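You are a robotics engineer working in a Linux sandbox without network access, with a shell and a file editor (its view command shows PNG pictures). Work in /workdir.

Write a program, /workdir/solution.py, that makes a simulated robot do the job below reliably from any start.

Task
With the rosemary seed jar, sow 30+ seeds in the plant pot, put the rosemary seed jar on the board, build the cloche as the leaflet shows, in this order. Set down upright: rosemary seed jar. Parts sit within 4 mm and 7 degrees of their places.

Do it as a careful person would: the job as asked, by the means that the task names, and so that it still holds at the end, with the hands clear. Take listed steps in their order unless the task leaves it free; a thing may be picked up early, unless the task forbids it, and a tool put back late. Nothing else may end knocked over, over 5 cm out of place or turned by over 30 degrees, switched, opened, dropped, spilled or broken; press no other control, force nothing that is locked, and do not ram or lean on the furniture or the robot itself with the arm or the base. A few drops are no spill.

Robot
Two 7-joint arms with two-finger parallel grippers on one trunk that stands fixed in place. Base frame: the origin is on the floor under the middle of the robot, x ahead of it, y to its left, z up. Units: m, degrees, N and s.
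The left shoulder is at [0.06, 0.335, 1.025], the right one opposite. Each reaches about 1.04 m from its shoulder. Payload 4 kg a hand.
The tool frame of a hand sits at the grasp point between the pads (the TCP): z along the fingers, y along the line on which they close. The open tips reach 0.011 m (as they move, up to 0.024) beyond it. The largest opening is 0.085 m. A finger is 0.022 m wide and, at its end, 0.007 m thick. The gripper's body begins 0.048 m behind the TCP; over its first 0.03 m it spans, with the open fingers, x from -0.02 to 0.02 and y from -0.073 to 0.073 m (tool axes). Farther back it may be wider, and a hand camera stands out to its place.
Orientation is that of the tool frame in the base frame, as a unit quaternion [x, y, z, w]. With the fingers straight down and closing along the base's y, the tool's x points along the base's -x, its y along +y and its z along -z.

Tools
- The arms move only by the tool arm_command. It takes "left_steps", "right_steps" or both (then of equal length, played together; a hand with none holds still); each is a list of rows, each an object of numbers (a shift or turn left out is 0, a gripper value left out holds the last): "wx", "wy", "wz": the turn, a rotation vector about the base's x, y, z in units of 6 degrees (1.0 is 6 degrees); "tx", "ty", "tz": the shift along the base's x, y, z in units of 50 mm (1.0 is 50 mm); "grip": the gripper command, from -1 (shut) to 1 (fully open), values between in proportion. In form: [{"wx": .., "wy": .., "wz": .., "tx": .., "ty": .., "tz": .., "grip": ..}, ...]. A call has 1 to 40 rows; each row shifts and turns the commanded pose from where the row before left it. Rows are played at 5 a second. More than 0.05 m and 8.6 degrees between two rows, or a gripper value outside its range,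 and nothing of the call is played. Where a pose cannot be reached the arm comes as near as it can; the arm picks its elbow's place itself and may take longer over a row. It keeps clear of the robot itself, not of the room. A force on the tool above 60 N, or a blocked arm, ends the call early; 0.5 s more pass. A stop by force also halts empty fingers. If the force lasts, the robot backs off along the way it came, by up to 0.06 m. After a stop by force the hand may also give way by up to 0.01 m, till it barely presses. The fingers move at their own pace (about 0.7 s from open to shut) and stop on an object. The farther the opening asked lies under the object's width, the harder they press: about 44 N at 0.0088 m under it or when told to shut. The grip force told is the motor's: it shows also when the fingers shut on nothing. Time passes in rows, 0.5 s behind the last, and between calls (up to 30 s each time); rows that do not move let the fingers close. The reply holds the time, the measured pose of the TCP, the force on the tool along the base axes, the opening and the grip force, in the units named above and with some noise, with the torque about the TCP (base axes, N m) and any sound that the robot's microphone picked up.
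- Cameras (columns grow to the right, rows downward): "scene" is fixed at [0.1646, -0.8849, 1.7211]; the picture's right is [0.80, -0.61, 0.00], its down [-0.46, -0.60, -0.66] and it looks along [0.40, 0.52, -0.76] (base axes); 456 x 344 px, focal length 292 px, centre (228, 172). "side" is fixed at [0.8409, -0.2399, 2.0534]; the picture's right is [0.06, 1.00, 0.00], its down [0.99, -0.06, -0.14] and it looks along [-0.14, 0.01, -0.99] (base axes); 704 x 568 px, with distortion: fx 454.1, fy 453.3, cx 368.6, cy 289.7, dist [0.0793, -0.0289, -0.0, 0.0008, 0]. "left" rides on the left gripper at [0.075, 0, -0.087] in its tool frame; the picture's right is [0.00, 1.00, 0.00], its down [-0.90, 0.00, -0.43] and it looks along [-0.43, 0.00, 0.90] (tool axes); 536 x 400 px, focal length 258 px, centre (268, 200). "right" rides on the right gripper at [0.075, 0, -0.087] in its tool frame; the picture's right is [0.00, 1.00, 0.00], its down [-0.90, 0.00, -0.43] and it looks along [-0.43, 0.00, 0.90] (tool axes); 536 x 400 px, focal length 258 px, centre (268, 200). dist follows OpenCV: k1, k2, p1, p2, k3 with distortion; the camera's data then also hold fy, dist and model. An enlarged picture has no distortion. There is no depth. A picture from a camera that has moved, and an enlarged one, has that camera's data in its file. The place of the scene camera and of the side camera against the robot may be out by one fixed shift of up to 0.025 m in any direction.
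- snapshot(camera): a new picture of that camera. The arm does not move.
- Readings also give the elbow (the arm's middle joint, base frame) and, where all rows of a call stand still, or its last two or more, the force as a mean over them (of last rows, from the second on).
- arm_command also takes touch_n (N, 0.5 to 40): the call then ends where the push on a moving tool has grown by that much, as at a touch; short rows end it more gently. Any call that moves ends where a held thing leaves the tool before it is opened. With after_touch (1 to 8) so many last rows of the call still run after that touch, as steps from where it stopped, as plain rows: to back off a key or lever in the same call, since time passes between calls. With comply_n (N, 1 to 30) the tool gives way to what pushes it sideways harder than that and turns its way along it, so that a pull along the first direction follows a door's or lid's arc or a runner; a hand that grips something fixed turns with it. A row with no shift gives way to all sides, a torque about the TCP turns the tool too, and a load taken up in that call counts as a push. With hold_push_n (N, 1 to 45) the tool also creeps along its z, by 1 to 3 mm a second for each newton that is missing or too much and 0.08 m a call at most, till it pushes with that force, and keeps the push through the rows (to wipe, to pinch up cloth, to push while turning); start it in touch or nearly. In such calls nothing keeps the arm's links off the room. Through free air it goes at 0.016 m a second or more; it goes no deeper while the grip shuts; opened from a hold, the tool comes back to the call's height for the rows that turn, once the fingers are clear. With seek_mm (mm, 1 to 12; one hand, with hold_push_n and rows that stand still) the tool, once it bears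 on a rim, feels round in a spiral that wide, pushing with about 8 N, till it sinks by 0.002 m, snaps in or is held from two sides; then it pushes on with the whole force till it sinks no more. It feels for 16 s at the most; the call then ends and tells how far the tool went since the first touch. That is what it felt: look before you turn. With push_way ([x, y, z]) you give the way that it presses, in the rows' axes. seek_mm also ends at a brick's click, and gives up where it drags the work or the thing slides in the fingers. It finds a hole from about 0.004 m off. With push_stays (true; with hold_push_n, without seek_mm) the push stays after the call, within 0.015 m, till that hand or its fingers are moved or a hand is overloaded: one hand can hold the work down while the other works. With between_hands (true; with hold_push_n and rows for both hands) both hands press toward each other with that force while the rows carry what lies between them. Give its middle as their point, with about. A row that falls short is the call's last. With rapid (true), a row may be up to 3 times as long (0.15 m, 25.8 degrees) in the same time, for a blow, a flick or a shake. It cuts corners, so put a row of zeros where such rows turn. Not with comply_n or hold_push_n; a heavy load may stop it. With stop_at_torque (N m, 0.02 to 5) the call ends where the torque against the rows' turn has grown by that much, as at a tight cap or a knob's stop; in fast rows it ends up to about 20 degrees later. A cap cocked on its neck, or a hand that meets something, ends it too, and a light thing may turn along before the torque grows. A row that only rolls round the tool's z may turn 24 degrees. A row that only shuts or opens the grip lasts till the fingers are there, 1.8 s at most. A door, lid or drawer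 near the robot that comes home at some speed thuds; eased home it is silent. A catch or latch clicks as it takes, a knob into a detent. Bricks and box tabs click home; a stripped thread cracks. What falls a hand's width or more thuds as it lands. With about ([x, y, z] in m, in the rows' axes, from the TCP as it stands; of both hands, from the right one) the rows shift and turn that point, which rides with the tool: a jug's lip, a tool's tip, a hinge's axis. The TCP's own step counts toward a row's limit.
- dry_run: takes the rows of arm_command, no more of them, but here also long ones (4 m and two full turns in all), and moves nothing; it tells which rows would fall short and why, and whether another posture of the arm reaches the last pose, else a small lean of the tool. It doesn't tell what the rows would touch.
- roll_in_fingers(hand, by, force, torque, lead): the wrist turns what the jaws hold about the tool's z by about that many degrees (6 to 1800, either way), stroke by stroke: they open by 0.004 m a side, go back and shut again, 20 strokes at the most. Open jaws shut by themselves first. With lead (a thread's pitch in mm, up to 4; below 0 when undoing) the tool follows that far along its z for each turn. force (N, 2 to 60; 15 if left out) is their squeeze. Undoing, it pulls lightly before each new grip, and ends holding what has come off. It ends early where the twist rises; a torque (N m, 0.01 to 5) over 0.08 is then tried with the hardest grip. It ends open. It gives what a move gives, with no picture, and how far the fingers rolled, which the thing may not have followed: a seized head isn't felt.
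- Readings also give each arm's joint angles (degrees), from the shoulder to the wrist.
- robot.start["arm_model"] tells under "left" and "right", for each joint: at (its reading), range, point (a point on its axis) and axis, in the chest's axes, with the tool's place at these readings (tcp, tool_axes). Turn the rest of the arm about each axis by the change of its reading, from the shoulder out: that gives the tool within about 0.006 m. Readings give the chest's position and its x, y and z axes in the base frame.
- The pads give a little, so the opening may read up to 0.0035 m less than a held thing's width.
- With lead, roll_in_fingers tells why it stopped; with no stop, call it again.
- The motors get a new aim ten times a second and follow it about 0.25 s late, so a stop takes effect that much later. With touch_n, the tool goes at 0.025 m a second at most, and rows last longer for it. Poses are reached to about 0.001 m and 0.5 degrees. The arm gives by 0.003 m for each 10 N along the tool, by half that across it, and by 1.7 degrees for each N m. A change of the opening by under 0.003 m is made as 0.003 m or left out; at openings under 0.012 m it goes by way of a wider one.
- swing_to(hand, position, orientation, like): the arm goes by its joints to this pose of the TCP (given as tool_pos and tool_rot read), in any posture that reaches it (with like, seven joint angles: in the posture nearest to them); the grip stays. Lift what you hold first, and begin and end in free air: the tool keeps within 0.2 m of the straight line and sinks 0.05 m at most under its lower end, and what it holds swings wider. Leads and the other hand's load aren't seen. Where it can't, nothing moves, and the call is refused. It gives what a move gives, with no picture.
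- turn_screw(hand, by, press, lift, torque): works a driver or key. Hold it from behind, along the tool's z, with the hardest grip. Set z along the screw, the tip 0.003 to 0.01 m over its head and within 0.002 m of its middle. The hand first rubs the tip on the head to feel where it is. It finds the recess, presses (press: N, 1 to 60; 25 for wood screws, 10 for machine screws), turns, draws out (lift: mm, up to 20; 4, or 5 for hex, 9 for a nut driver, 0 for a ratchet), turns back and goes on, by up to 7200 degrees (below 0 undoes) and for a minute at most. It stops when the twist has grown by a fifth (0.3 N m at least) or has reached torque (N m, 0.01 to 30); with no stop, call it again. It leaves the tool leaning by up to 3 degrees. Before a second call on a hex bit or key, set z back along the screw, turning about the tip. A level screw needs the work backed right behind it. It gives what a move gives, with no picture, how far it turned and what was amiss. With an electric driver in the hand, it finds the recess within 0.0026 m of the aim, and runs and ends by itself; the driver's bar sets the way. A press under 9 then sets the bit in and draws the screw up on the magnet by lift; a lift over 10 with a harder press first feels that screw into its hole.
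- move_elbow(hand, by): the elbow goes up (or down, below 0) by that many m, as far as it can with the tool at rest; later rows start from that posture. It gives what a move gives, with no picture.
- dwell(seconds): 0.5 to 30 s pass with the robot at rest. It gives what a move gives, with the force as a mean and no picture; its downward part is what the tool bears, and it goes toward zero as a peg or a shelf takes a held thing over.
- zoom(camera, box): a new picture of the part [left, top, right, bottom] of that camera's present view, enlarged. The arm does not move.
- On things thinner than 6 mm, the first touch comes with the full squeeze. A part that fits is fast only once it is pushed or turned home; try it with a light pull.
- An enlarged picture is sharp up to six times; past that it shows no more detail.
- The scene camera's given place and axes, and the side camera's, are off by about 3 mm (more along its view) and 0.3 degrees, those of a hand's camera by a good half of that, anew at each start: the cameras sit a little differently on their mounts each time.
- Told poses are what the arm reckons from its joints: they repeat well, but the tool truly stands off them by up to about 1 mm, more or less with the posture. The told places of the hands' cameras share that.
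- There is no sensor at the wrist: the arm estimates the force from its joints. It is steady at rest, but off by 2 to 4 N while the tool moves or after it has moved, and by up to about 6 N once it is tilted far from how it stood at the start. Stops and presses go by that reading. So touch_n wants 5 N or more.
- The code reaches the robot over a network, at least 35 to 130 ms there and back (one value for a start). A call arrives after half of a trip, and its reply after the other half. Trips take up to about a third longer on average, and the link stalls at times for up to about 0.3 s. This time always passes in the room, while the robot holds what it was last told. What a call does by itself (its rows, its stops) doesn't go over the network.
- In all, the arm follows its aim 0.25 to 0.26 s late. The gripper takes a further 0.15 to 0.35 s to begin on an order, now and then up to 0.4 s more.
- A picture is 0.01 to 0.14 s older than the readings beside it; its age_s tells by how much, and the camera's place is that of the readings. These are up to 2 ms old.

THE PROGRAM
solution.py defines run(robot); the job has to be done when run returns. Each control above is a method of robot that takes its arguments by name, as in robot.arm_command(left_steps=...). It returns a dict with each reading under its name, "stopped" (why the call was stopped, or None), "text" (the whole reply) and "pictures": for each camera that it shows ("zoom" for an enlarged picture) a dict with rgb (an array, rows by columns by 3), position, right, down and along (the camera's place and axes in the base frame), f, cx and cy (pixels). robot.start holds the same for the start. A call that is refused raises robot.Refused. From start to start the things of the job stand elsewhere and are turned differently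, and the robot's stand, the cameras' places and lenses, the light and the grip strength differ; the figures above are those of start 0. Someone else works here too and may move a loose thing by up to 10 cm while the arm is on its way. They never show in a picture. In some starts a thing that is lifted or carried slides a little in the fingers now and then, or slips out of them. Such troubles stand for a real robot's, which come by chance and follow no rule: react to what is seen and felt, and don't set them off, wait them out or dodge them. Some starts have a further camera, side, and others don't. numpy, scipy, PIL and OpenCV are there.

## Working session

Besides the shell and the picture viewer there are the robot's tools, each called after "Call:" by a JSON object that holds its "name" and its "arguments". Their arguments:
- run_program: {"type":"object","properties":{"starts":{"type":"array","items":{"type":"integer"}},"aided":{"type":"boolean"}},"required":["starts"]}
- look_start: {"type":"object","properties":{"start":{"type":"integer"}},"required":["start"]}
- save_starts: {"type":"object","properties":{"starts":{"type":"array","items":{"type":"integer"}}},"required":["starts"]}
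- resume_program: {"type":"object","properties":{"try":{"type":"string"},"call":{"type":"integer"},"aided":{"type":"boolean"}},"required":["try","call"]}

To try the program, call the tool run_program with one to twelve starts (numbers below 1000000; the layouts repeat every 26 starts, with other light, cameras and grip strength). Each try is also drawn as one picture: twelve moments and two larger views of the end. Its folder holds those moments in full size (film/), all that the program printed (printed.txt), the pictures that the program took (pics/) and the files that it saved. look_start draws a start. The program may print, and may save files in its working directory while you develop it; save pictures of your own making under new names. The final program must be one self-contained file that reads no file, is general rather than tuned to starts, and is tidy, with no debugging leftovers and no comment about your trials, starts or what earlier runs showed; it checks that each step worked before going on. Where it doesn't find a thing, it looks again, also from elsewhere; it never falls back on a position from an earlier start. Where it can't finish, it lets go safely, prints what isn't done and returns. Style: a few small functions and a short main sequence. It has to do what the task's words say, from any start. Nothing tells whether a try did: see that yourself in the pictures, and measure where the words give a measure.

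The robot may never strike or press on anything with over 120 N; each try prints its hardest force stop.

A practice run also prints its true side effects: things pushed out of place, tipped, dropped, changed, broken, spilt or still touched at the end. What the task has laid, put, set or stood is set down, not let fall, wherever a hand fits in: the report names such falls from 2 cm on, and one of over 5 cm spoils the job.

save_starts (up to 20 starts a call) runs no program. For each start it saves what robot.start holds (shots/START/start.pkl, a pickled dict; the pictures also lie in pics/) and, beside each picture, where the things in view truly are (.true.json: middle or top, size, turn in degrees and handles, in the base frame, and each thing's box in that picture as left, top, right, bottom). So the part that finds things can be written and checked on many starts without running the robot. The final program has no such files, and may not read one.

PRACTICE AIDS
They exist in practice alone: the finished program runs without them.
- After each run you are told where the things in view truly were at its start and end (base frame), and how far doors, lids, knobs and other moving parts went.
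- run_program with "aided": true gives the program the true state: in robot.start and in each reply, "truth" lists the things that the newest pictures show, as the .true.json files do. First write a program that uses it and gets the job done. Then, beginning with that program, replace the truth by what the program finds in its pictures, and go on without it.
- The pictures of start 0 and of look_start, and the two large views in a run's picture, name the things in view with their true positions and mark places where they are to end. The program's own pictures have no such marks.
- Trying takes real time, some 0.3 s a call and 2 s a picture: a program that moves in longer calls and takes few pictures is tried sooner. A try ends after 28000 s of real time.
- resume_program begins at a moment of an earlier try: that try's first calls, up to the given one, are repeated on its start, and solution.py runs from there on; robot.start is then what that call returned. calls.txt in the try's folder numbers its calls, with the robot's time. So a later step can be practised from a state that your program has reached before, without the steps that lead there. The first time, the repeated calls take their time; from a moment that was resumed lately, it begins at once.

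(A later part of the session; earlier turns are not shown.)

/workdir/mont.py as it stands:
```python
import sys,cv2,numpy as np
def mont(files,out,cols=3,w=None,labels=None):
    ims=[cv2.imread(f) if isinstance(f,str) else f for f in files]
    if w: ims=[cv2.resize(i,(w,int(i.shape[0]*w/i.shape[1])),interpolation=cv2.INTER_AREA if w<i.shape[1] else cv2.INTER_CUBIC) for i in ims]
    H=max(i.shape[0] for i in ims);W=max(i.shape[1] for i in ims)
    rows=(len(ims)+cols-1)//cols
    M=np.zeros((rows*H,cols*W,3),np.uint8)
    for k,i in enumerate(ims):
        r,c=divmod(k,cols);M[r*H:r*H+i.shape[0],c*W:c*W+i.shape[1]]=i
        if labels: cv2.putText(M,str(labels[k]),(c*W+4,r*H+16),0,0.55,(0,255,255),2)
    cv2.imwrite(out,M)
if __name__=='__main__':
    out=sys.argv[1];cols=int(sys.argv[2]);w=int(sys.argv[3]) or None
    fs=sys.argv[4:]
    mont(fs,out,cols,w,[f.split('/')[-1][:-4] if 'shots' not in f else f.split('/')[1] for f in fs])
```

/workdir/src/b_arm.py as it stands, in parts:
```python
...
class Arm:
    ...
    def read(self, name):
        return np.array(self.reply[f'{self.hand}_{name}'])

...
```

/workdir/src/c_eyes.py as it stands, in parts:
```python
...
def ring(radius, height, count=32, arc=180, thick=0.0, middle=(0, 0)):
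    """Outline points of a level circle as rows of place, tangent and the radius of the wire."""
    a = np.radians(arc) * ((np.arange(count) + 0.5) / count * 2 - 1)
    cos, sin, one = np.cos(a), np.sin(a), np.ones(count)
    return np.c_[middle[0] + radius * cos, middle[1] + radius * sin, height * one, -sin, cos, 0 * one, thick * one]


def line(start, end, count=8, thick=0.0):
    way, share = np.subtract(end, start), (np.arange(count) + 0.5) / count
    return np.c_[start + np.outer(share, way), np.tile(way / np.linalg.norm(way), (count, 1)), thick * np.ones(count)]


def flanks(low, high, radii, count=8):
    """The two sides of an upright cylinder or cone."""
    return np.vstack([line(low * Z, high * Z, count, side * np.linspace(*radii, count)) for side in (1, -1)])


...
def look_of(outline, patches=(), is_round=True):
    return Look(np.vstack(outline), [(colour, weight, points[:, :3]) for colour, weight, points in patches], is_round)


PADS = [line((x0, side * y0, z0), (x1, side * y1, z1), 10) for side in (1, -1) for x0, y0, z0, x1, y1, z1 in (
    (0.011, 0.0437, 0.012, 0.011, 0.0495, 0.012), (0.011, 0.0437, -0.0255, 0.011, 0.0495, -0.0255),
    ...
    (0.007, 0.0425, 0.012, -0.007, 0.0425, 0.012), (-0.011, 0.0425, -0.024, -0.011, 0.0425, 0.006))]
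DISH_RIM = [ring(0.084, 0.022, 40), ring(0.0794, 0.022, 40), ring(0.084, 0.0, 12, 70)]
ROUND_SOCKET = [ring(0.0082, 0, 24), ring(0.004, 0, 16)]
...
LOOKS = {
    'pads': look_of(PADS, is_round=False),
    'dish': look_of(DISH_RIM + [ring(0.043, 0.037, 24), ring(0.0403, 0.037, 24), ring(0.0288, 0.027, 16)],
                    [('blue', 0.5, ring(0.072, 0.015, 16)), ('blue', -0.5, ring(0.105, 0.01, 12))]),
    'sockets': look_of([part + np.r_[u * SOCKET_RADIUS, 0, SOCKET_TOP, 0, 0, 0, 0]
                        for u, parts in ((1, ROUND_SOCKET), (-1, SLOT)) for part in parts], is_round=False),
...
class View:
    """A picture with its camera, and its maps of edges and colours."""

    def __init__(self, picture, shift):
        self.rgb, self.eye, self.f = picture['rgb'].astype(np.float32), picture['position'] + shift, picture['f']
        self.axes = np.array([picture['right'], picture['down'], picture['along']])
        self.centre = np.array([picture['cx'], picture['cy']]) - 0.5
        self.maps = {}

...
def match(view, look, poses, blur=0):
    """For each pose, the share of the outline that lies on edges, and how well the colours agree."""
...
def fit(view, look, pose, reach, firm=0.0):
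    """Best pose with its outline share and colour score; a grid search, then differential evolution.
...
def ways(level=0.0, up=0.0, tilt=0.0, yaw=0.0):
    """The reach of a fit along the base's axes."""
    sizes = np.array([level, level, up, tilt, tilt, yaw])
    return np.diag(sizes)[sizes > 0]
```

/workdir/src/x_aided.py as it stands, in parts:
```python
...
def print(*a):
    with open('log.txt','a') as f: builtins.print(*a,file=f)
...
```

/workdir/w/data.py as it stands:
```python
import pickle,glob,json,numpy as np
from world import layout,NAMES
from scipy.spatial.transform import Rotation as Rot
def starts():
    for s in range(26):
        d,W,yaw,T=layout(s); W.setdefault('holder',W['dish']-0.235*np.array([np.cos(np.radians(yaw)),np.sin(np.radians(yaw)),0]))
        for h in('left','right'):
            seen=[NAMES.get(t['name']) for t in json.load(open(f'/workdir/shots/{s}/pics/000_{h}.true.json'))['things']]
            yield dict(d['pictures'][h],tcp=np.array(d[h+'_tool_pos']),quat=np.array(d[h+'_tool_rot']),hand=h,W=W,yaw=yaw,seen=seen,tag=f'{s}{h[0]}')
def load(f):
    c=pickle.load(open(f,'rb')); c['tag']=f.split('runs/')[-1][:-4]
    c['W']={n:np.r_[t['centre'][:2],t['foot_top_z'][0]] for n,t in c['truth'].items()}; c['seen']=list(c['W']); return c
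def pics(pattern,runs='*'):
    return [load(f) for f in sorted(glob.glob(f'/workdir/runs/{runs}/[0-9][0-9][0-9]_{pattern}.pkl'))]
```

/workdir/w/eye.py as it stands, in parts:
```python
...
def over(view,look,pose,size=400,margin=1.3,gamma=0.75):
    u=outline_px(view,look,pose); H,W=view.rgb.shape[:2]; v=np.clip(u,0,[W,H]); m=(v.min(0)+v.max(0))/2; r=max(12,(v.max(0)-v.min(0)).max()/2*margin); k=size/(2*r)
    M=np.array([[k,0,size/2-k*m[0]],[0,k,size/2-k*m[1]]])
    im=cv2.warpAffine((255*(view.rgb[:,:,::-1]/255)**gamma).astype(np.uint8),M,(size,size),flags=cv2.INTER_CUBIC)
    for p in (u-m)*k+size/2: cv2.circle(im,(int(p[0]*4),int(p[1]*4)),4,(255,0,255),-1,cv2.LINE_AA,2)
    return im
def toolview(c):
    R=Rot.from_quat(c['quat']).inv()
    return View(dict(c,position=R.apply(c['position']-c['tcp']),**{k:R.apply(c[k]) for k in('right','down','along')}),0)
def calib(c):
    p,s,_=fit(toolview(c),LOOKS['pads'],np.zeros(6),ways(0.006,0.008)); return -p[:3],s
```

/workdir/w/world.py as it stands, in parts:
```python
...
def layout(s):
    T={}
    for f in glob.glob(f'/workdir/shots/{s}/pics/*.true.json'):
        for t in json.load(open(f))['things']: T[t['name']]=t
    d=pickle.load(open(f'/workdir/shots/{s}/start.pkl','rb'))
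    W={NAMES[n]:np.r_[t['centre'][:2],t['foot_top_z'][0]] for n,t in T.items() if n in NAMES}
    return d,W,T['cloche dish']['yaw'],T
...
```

View /workdir/w/m.png

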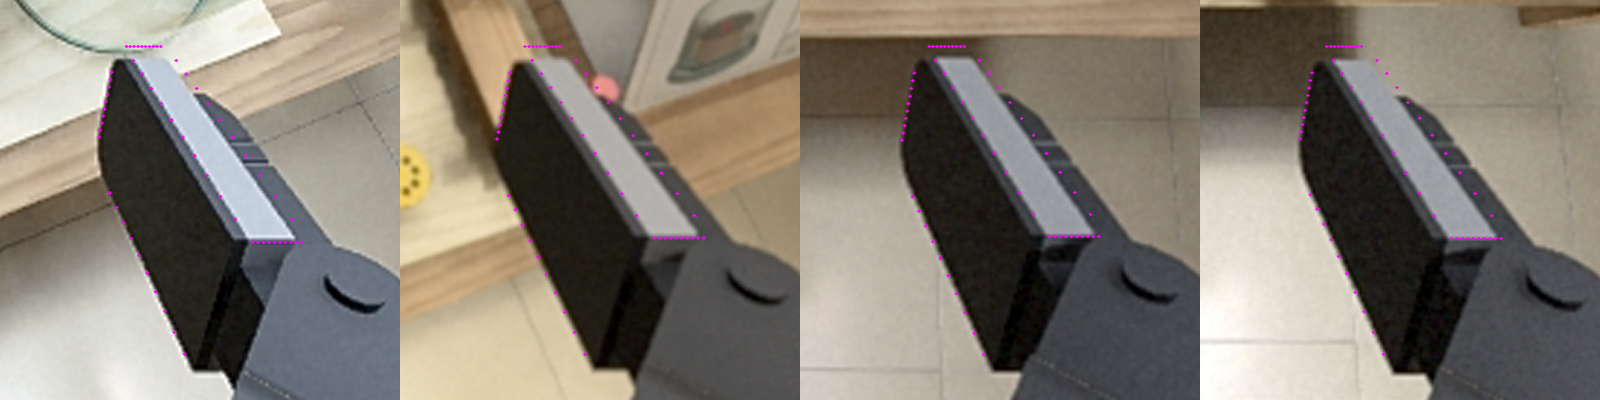

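```bash
cd /workdir/w; cat >> eye.py <<'E'
def tune(make,p0,items,reach,rounds=3,span=0.0015,log=True):
    """items: list of [view,pose]; coordinate search on the model's parameters"""
    p=np.array(p0,float)
    for r in range(rounds):
        if reach is not None:
            for it in items: it[1]=fit(it[0],make(*p),it[1],reach)[0]
        for k in range(len(p)):
            ds=np.linspace(-span,span,31)
            sc=[np.mean([match(v,make(*(p+d*np.eye(len(p))[k])),np.array([q]))[0][0] for v,q in items]) for d in ds]
            p[k]+=ds[np.argmax(sc)]
        if log: print((p*1000).round(2),round(max(sc),3))
    return p
E
python - <<'E'
from eye import *
def make(zt,zb,yi,yo,zi,yp,xf):
    return look_of([line((x0, side * y0, z0), (x1, side * y1, z1), n) for side in (1, -1) for x0, y0, z0, x1, y1, z1,n in (
    (0.011, 0.0437, zt, 0.011, 0.049, zt,6), (0.011, 0.0437, zb, 0.011, 0.049, zb,6),
    (0.011, yi, -0.024, 0.011, yi, 0.008,10), (0.011, yo, -0.024, 0.011, yo, 0.008,10),
    (0.006, yp, zi, -0.007, yp, zi,10), (-xf, yp, -0.024, -xf, yp, 0.006,16))],is_round=False)
cs=list(starts())[:30]+pics('survey','01[268]*')+pics('jar_high')+pics('plug_set','018*')
items=[[toolview(c),np.r_[-calib(c)[0],0,0,0]] for c in cs]
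p=tune(make,[.0098,-.0255,.0437,.049,.012,.0425,.011],items,ways(.0015,.002))
R=[]
for c in starts():
    q,s,_=fit(toolview(c),make(*p),np.zeros(6),ways(0.006,0.008)); R.append([*q[:3]*1000,s])
R=np.array(R); print(R.mean(0),R.std(0),R[:,3].min(),abs(R).max(0))
for c in cs[30:]:
    q,s,_=fit(toolview(c),make(*p),np.zeros(6),ways(0.006,0.008)); print(c['tag'],c['hand'],q[:3]*1000,round(s,2))
print(R[[0,1,2,3,4,5]])
E
```

```text
[  8.3 -25.5  43.8  48.9  11.9  42.5  10.9] 0.714
[  8.2 -25.5  43.8  48.9  11.8  42.5  10.8] 0.727
[  8.2 -25.5  43.8  48.9  11.8  42.5  10.8] 0.728
[ 0.62 -0.33 -1.05  0.72] [1.75 1.34 2.2  0.03] 0.6148776104314366 [4.47 3.18 5.09 0.77]
012_start1/001_survey left [ 1.7  -0.28 -3.35] 0.74
012_start21/001_survey left [ 3.08  2.17 -0.37] 0.79
016_start1/001_survey right [-0.19  0.29  1.25] 0.8
018_start0/001_survey left [ 3.9  -2.24 -4.21] 0.76
018_start2/001_survey right [ 0.98  0.5  -1.99] 0.76
018_start0/011_jar_high right [-1.95 -1.48  1.51] 0.73
018_start2/011_jar_high left [ 2.49  2.1  -3.67] 0.76
018_start0/132_plug_set right [-0.46 -3.04  1.37] 0.71
018_start2/131_plug_set right [ 0.06  0.43 -2.7 ] 0.79
[[ 4.47  0.35 -3.92  0.7 ]
 [-0.73 -2.96  2.05  0.71]
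 [ 0.16  1.4  -3.94  0.67]
 [ 2.05 -0.09  1.59  0.77]
 [ 2.54 -0.01 -3.96  0.69]
 [ 0.09  0.77 -2.64  0.75]]
```

```bash
cd /workdir/w; python - <<'E'
from eye import *
R=[]
for c in starts():
    r=Rot.from_quat(c['quat']).inv(); R.append(np.r_[r.apply(c['position']-c['tcp'])*1000,r.apply(c['along'])*1000,r.apply(c['right'])*1000])
R=np.array(R);print(R.mean(0),R.std(0))
for t in('survey','jar_high','jar_near','plug_set','stake_over','stake_at','dome_over'):
  for c in pics(t,'018*'):
    r=Rot.from_quat(c['quat']).inv(); print(c['tag'],np.r_[r.apply(c['position']-c['tcp'])*1000,r.apply(c['along'])*1000,r.apply(c['right'])*1000]-R.mean(0),c['quat'].round(4).tolist() if t=='survey' else '')
E
grep -m2 'tool_rot' ../runs/018_start0/calls.txt | cut -c1-300; head -c 600 ../runs/018_start0/calls.txt
```

```text
[  75.04   -0.09  -87.15 -429.97   -0.12  902.85   -0.2  1000.      0.03] [0.89 0.99 0.46 0.72 0.96 0.35 0.9  0.   0.96]
018_start0/001_survey [-0.07 -1.14 -0.54 -0.84 -0.01 -0.42 -1.21  0.   -0.64] [0.9511, 0.002, 0.309, 0.0]
018_start2/001_survey [ 0.41  0.31  1.2  -2.09 -0.7  -1.03  0.92 -0.    1.22] [0.9508, -0.001, 0.3099, 0.001]
018_start0/011_jar_high [-0.43  0.67 -0.28 -0.3   0.93 -0.14 -0.99  0.01 -1.49] 
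018_start2/011_jar_high [ 0.64  0.98  0.08 -0.28  0.52 -0.08  0.82  0.07 -0.1 ] 
018_start0/012_jar_near [-0.57  0.94 -0.2  -1.8   1.37 -0.89 -1.    0.01 -1.94] 
018_start2/012_jar_near [ 0.05  0.99 -0.1   0.54  1.5   0.3   0.52 -0.05 -1.47] 
018_start0/132_plug_set [ 0.91 -0.71 -0.31  1.33 -0.25  0.65 -1.42  0.   -0.41] 
018_start2/131_plug_set [-0.73  0.04  0.49  0.78  1.99  0.36  1.13  0.04 -1.57] 
018_start0/061_stake_over [ 0.44 -0.98 -0.29  0.07  0.25  0.02 -0.59  0.06 -0.51] 
018_start2/061_stake_over [-0.63  0.06  0.86  1.78  0.31  0.77  0.75  0.04  0.07] 
018_start0/055_stake_at [ 0.53 -0.88  0.01  0.31 -0.06  0.22 -1.9   0.09 -0.81] 
018_start2/055_stake_at [-0.45 -0.02  0.87  0.43  1.11  0.21  1.4  -0.05 -0.53] 
018_start0/100_dome_over [ 0.54 -1.38  0.32  1.16  1.23  0.56 -2.14 -0.   -2.25] 
018_start2/104_dome_over [-0.29 -1.05 -0.34 -1.09 -0.1  -0.58  0.6   0.    0.45] 
1 1.3 s arm_command
2 7.0 s swing_to
3 7.9 s arm_command
4 25.9 s swing_to
5 25.9 s snapshot
6 26.0 s snapshot
7 26.1 s zoom
8 26.1 s snapshot
9 26.2 s zoom
10 26.3 s snapshot
11 26.4 s zoom
12 28.1 s arm_command
13 28.2 s snapshot
14 28.3 s snapshot
15 28.4 s zoom
16 46.2 s swing_to
17 55.2 s swing_to
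18 56.0 s arm_command
19 56.1 s snapshot
20 58.8 s arm_command
21 58.9 s snapshot
22 58.9 s zoom
23 60.5 s arm_command
24 60.5 s snapshot
25 60.6 s zoom
26 62.0 s arm_command
27 62.0 s snapshot
28 63.4 s arm_command
29 65.0 s dwell
30 65.0 s snapshot
31 66.2 s arm_command
32 66.3 s snapshot
33 6
```

```bash
cd /workdir; python - <<'E'
s=open('src/c_eyes.py').read()
s=s.replace('''    def __init__(self, picture, shift):
        self.rgb, self.eye, self.f = picture['rgb'].astype(np.float32), picture['position'] + shift, picture['f']''','''    def __init__(self, picture, eye):
        self.rgb, self.eye, self.f = picture['rgb'].astype(np.float32), eye, picture['f']''')
i=s.index('PADS = [');j=s.index('DISH_RIM')
s=s[:i]+'''PADS = [line(np.multiply(start, (1, side, 1)), np.multiply(end, (1, side, 1)), count) for side in (1, -1)
        for start, end, count in (((0.011, 0.0437, 0.0082), (0.011, 0.049, 0.0082), 6),
                                  ((0.011, 0.0437, -0.0255), (0.011, 0.049, -0.0255), 6),
                                  ((0.011, 0.0438, -0.024), (0.011, 0.0438, 0.008), 10),
                                  ((0.011, 0.0489, -0.024), (0.011, 0.0489, 0.008), 10),
                                  ((0.006, 0.0425, 0.0118), (-0.007, 0.0425, 0.0118), 10),
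                                  ((-0.0108, 0.0425, -0.024), (-0.0108, 0.0425, 0.006), 16))]
'''+s[j:]
open('src/c_eyes.py','w').write(s)
s=open('w/eye.py').read()
i=s.index('def toolview');j=s.index('def tune')
s=s[:i]+'''MOUNT=np.array([0.075,0,-0.087])
def toolview(c):
    R=Rot.from_quat(c['quat']).inv()
    return View(dict(c,**{k:R.apply(c[k]) for k in('right','down','along')}),MOUNT)
def calib(c):
    p,s,_=fit(toolview(c),LOOKS['pads'],np.zeros(6),ways(0.006,0.008)); return -p[:3],s
CAL={}
def cal(c):
    s=int(c['tag'].split('start')[1].split('/')[0]) if 'start' in c['tag'] else int(c['tag'][:-1])
    if (s,c['hand']) not in CAL:
        d=layout(s)[0]; h=c['hand']; CAL[s,h]=calib(dict(d['pictures'][h],quat=d[h+'_tool_rot']))[0]
    return CAL[s,c['hand']]
def view(c): return View(c,c['tcp']+Rot.from_quat(c['quat']).apply(MOUNT+cal(c)))
'''+s[j:]
open('w/eye.py','w').write(s)
E
cd w; python - <<'E'
from eye import *
R=np.array([[*calib(c)[0]*1000] for c in starts()]); print(R.mean(0),R.std(0),abs(R).max(0)); print(R[[0,1,4,5]])
for c in pics('survey','018*')+pics('jar_high','018*')+pics('plug_set','018*'):
    q,s=calib(c); print(c['tag'],c['hand'],q*1000,round(s,2))
ims=[]
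for name,tags in (('dish',['tile_dishz','dishz','dish']),('pot',['tile_potz','pot_nearz','pot_close','pot_at']),('jar',['tile_jarz','jar_nearz','jar_close','jar_at']),('dome',['tile_domez','dome_near','dome_close','dome_at']),('plug',['plug_near','plug_closez','plug_at'])):
    for t in tags:
        for c in pics(t,'01[268]*'):
            if name not in c['W']: continue
            v=view(c); t0=time.time(); p,s,k=fit(v,LOOKS[name],np.r_[c['W'][name]+[.004,-.003,0],0,0,0],ways(0.012))
            print(c['tag'],c['hand'][0],(p[:3]-c['W'][name])*1000,'%.2f %.2f'%(s,k))
            if '018_start0' in c['tag'] : ims.append(over(v,LOOKS[name],p,320))
mont(ims,'m.png',5)
E
```

```text
[-0.58  0.24  0.91] [1.38 1.1  2.08] [3.97 2.56 5.19]
[[-3.97  0.95  3.52]
 [ 1.63  2.16 -1.95]
 [-1.79 -1.16  3.47]
 [-0.69 -0.47  2.85]]
018_start0/001_survey left [-3.94  1.01  3.52] 0.76
018_start2/001_survey right [-0.54 -0.28  3.04] 0.76
018_start0/011_jar_high right [ 1.55  2.06 -1.94] 0.73
018_start2/011_jar_high left [-1.81 -1.2   3.61] 0.76
018_start0/132_plug_set right [ 1.41  2.24 -1.83] 0.71
018_start2/131_plug_set right [-0.75 -0.48  3.05] 0.79
018_start0/003_tile_dishz l [-1.12  0.81  0.  ] 0.54 0.38
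018_start2/003_tile_dishz r [-1.85  1.69  0.  ] 0.77 0.38
018_start0/036_dishz r [-0.75 -1.27  0.  ] 0.52 0.43
018_start2/036_dishz l [-4.32  1.81  0.  ] 0.61 0.42
018_start0/035_dish r [-0.19 -1.16  0.  ] 0.59 0.50
018_start2/035_dish l [-4.37  1.74  0.  ] 0.60 0.50
018_start0/010_tile_potz l [-0.16  0.88  0.  ] 0.33 0.50
018_start2/010_tile_potz r [-3.79  2.34  0.  ] 0.35 0.50
012_start1/029_pot_nearz l [-1.81 -0.29  0.  ] 0.33 0.50
012_start21/029_pot_nearz r [-1.87  0.77  0.  ] 0.34 0.50
018_start0/039_pot_nearz l [-8.    1.74  0.  ] 0.25 0.50
018_start2/039_pot_nearz l [-2.74  2.62  0.  ] 0.19 0.50
012_start1/030_pot_close l [-3.72  0.15  0.  ] 0.23 0.50
012_start21/030_pot_close r [-2.44  1.47  0.  ] 0.30 0.50
018_start0/040_pot_close l [-7.45  1.76  0.  ] 0.23 0.50
018_start2/040_pot_close l [-7.4   2.92  0.  ] 0.25 0.49
018_start0/042_pot_at l [-7.45  0.08  0.  ] 0.22 0.49
018_start2/042_pot_at l [-0.21  6.8   0.  ] 0.26 0.50
018_start0/005_tile_jarz l [-1.49 -0.48  0.  ] 0.65 0.20
018_start2/005_tile_jarz r [-4.34  0.7   0.  ] 0.63 0.13
012_start1/015_jar_nearz l [-1.22  1.29  0.  ] 0.43 0.50
012_start21/015_jar_nearz l [0.41 1.98 0.  ] 0.37 0.50
018_start0/013_jar_nearz r [-1.39 -1.01  0.  ] 0.39 0.37
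018_start2/013_jar_nearz l [-0.19 -0.66  0.  ] 0.48 0.50
012_start1/016_jar_close l [-0.15  0.1   0.  ] 0.47 0.50
012_start21/016_jar_close l [0.53 1.1  0.  ] 0.52 0.41
018_start0/014_jar_close r [ 0.4  -1.02  0.  ] 0.58 0.24
018_start2/014_jar_close l [-0.4  -0.47  0.  ] 0.55 0.50
018_start0/016_jar_at r [-0.84 -1.25  0.  ] 0.40 0.40
018_start2/016_jar_at l [-0.24 -0.6   0.  ] 0.52 0.47
018_start0/007_tile_domez l [-1.38  2.14  0.  ] 0.57 0.50
018_start2/007_tile_domez r [-2.93  1.66  0.  ] 0.59 0.48
016_start1/036_dome_near r [-0.53 -0.55  0.  ] 0.51 0.35
018_start0/091_dome_near r [0.47 0.11 0.  ] 0.58 0.50
018_start2/095_dome_near l [-0.19 -0.94  0.  ] 0.63 0.50
016_start1/038_dome_close r [-2.83  1.05  0.  ] 0.49 0.25
018_start0/093_dome_close r [-0.3  -0.04  0.  ] 0.58 0.50
018_start2/097_dome_close l [ 0.36 -0.47  0.  ] 0.62 0.47
018_start0/095_dome_at r [-0.81  0.24  0.  ] 0.57 0.44
018_start2/099_dome_at l [ 0.78 -0.51  0.  ] 0.60 0.38
016_start1/050_plug_near l [-1.05  1.11  0.  ] 0.59 0.13
018_start0/109_plug_near l [-1.97  0.83  0.  ] 0.54 0.48
018_start0/114_plug_near r [-1.98 -0.36  0.  ] 0.60 0.44
018_start2/113_plug_near r [-0.87 -0.43  0.  ] 0.67 0.45
016_start1/053_plug_closez l [-1.98  2.37  0.  ] 0.37 0.26
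018_start0/112_plug_closez l [13.44 -8.03  0.  ] 0.05 0.00
018_start0/117_plug_closez r [-2.25 -1.01  0.  ] 0.39 0.43
018_start2/116_plug_closez r [-1.67 -0.05  0.  ] 0.44 0.48
018_start0/118_plug_at r [-2.23 -0.08  0.  ] 0.34 0.46
018_start2/117_plug_at r [-1.39  0.01  0.  ] 0.54 0.46
```

View /workdir/w/m.png

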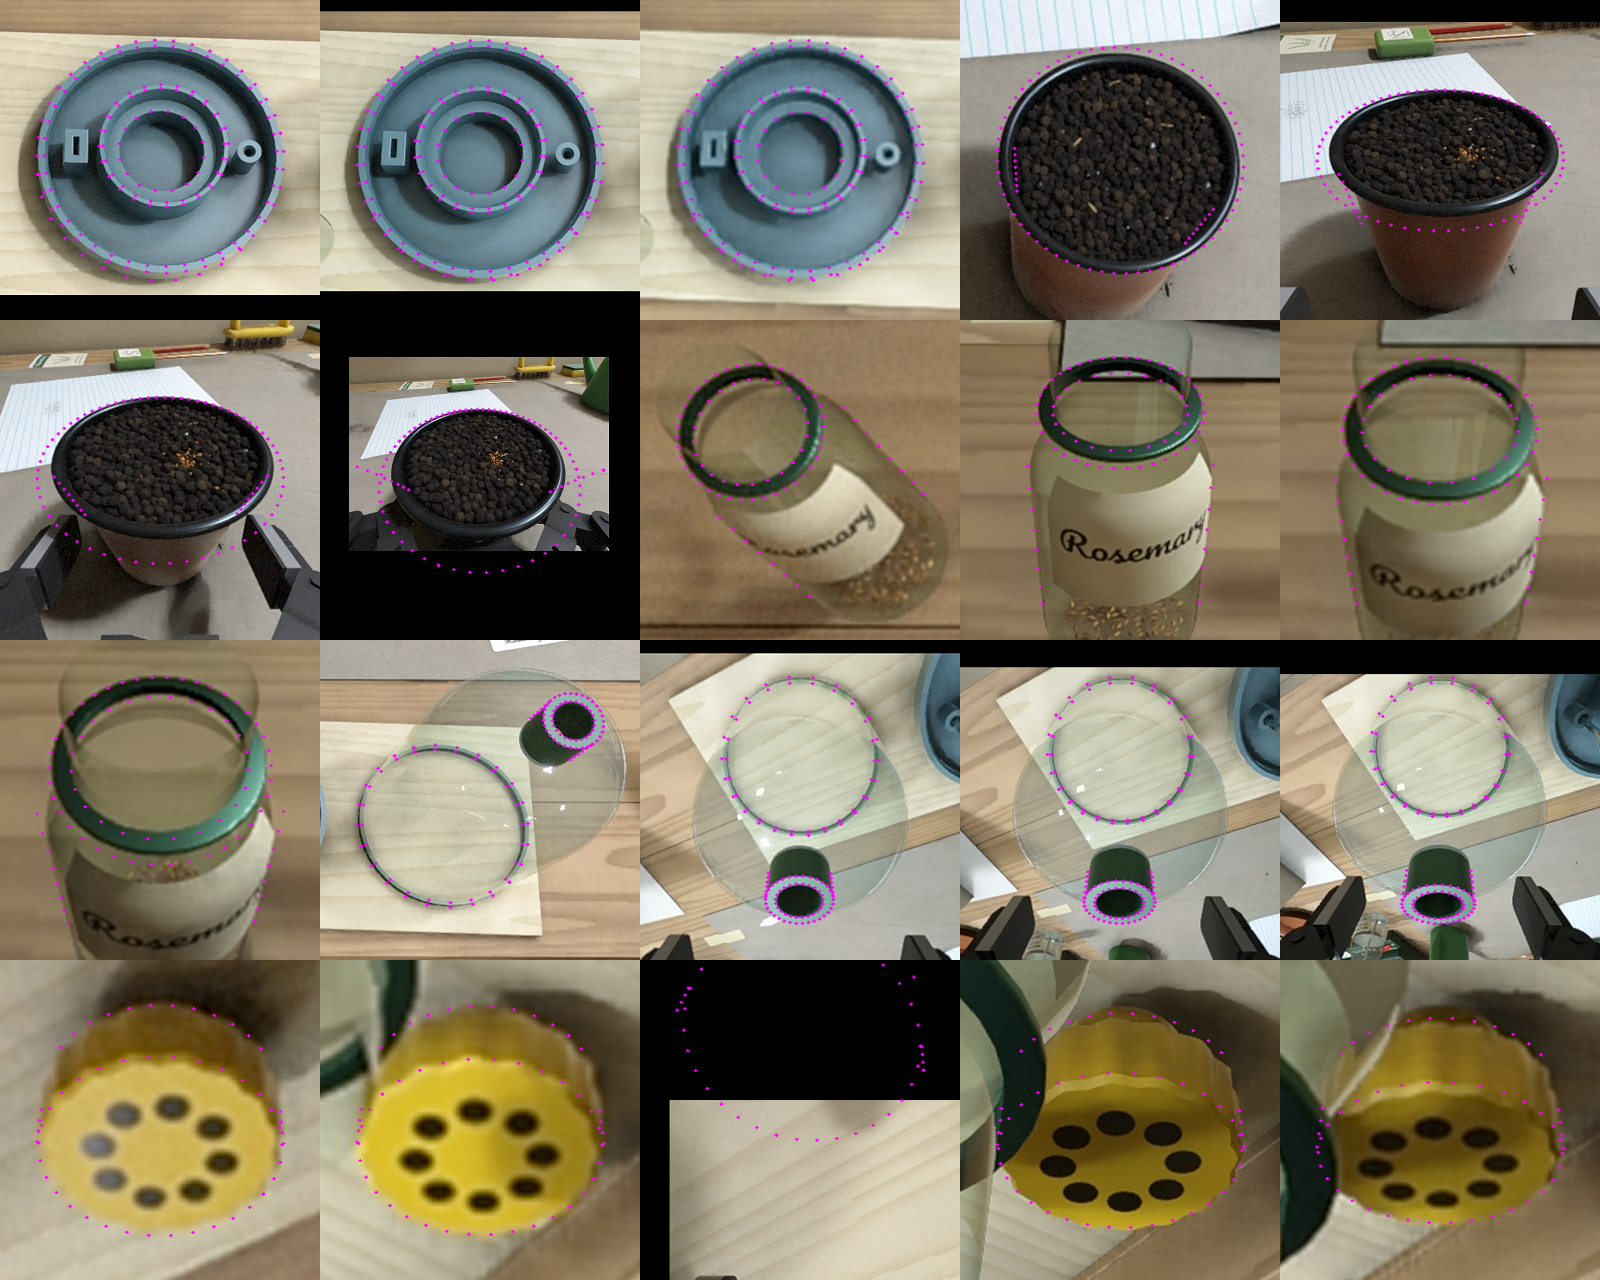

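```bash
cd /workdir; python - <<'E'
s=open('src/c_eyes.py').read()
for a,b in (('0.0437','0.0441'),('0.049,','0.0494,'),('0.0438','0.0442'),('0.0489','0.0493'),('0.0425','0.0429')): s=s.replace(a,b)
open('src/c_eyes.py','w').write(s)
E
cd w; python - <<'E'
from eye import *
R=np.array([[*calib(c)[0]*1000] for c in starts()]); print(R.mean(0),R.std(0))
def items(name,tags,runs='01[2368]*'):
    cs=[c for t in tags for c in pics(t,runs) if name in c['W'] and c['truth'][name]['tilt']==0]
    return cs,[[view(c),np.r_[c['W'][name],0,0,0]] for c in cs]
def report(name,cs,it,look):
    E=[]
    for c,(v,q) in zip(cs,it):
        p,s,_=fit(v,look,np.r_[c['W'][name],0,0,0],ways(.006,.004)); d=(p[:3]-c['W'][name])*1000
        p,s,_=fit(v,look,np.r_[c['W'][name],0,0,0],ways(.006)); E.append([*d,*(p[:2]-c['W'][name][:2])*1000,s])
    print(name,len(E),'free z: mean',np.mean(E,0),'std',np.std(E,0))
def go(name,tags,make,p0,span=.0015):
    cs,it=items(name,tags); p=tune(make,p0,it,ways(.002),rounds=4,span=span,log=False); print((p*1000).round(2)); report(name,cs,it,make(*p)); return over(it[-1][0],make(*p),it[-1][1],400)
ims=[]
ims.append(go('pot',['tile_potz','pot_nearz','pot_close','pot_setz','seedsz','pot_near'],lambda R,h,t,r0,r1,rf:look_of([ring(R,h,64,thick=t),flanks(0.035,0.07,(r0,r1)),ring(rf,0,12,60)]),[.0458,.0825,.0025,.0375,.042,.033],.002))
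ims.append(go('dish',['tile_dishz','dishz','dish','tilez'],lambda a,b,h,f,c,d,h2,e,h3:look_of([ring(a,h,40),ring(b,h,40),ring(f,0,12,70),ring(c,h2,24),ring(d,h2,24),ring(e,h3,16)]),[.084,.0794,.022,.084,.043,.0403,.037,.0288,.027]))
ims.append(go('jar',['tile_jarz','jar_nearz','jar_close','jar_closez','jar_at'],lambda R,h,t,R2,h2,t2,r:look_of([ring(R,h,40,thick=t),ring(R2,h2,24,thick=-t2),flanks(.004,.056,(r,r))]),[.0155,.070,.0017,.0155,.070,.0017,.02]))
ims.append(go('dome',['tile_domez','dome_near','dome_nearz','dome_closez','dome_at','dome_setz'],lambda a,b,h,r,R,hf,t:look_of([ring(a,h),ring(b,h,24),flanks(.162,.184,(r,r),6),ring(R,hf,24,thick=t),ring(R,hf,24,thick=-t)]),[.019,.0134,.186,.019,.075,.003,.002]))
ims.append(go('plug',['plug_near','plug_nearz','plug_at','plug_setz','plug_freez'],lambda a,h,r,r2,h2,ro,ri:look_of([ring(a,h),flanks(.015,.024,(r,r),4),ring(r2,h2,12,60),ring(ro,h,16),ring(ri,h,16)]),[.018,.025,.0187,.0187,.013,.012,.0075]))
mont(ims,'m.png',5)
E
```

```text
[0.04 0.24 0.17] [1.39 1.1  2.1 ]
[45.8  82.37  2.5  39.37 43.47 33.4 ]
pot 23 free z: mean [-2.09  0.26  0.32 -0.94  0.67  0.52] std [1.26 1.29 1.98 1.69 1.07 0.06]
[83.7 78.9 21.9 83.7 43.  40.1 37.1 28.6 26.8]
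dish 21 free z: mean [ 0.83 -0.32 -0.09  0.86 -0.31  0.4 ] std [2.27 2.6  2.13 2.22 2.57 0.29]
[15.2 69.9  1.7 15.3 70.   1.7 20.1]
jar 16 free z: mean [ 0.3  -0.1  -0.38  0.12 -0.21  0.68] std [0.74 1.2  1.03 1.12 0.83 0.03]
[ 18.9  13.2 185.9  18.8  73.3   2.7   1.7]
dome 10 free z: mean [-0.52  0.17 -0.22 -0.93  0.4   0.54] std [0.37 0.43 0.43 0.94 0.47 0.1 ]
[17.7 25.  18.8 18.8 12.8 12.3  6.9]
plug 9 free z: mean [-0.95  0.53 -0.43 -1.33  0.35  0.43] std [0.47 0.61 0.61 0.38 0.57 0.07]
```

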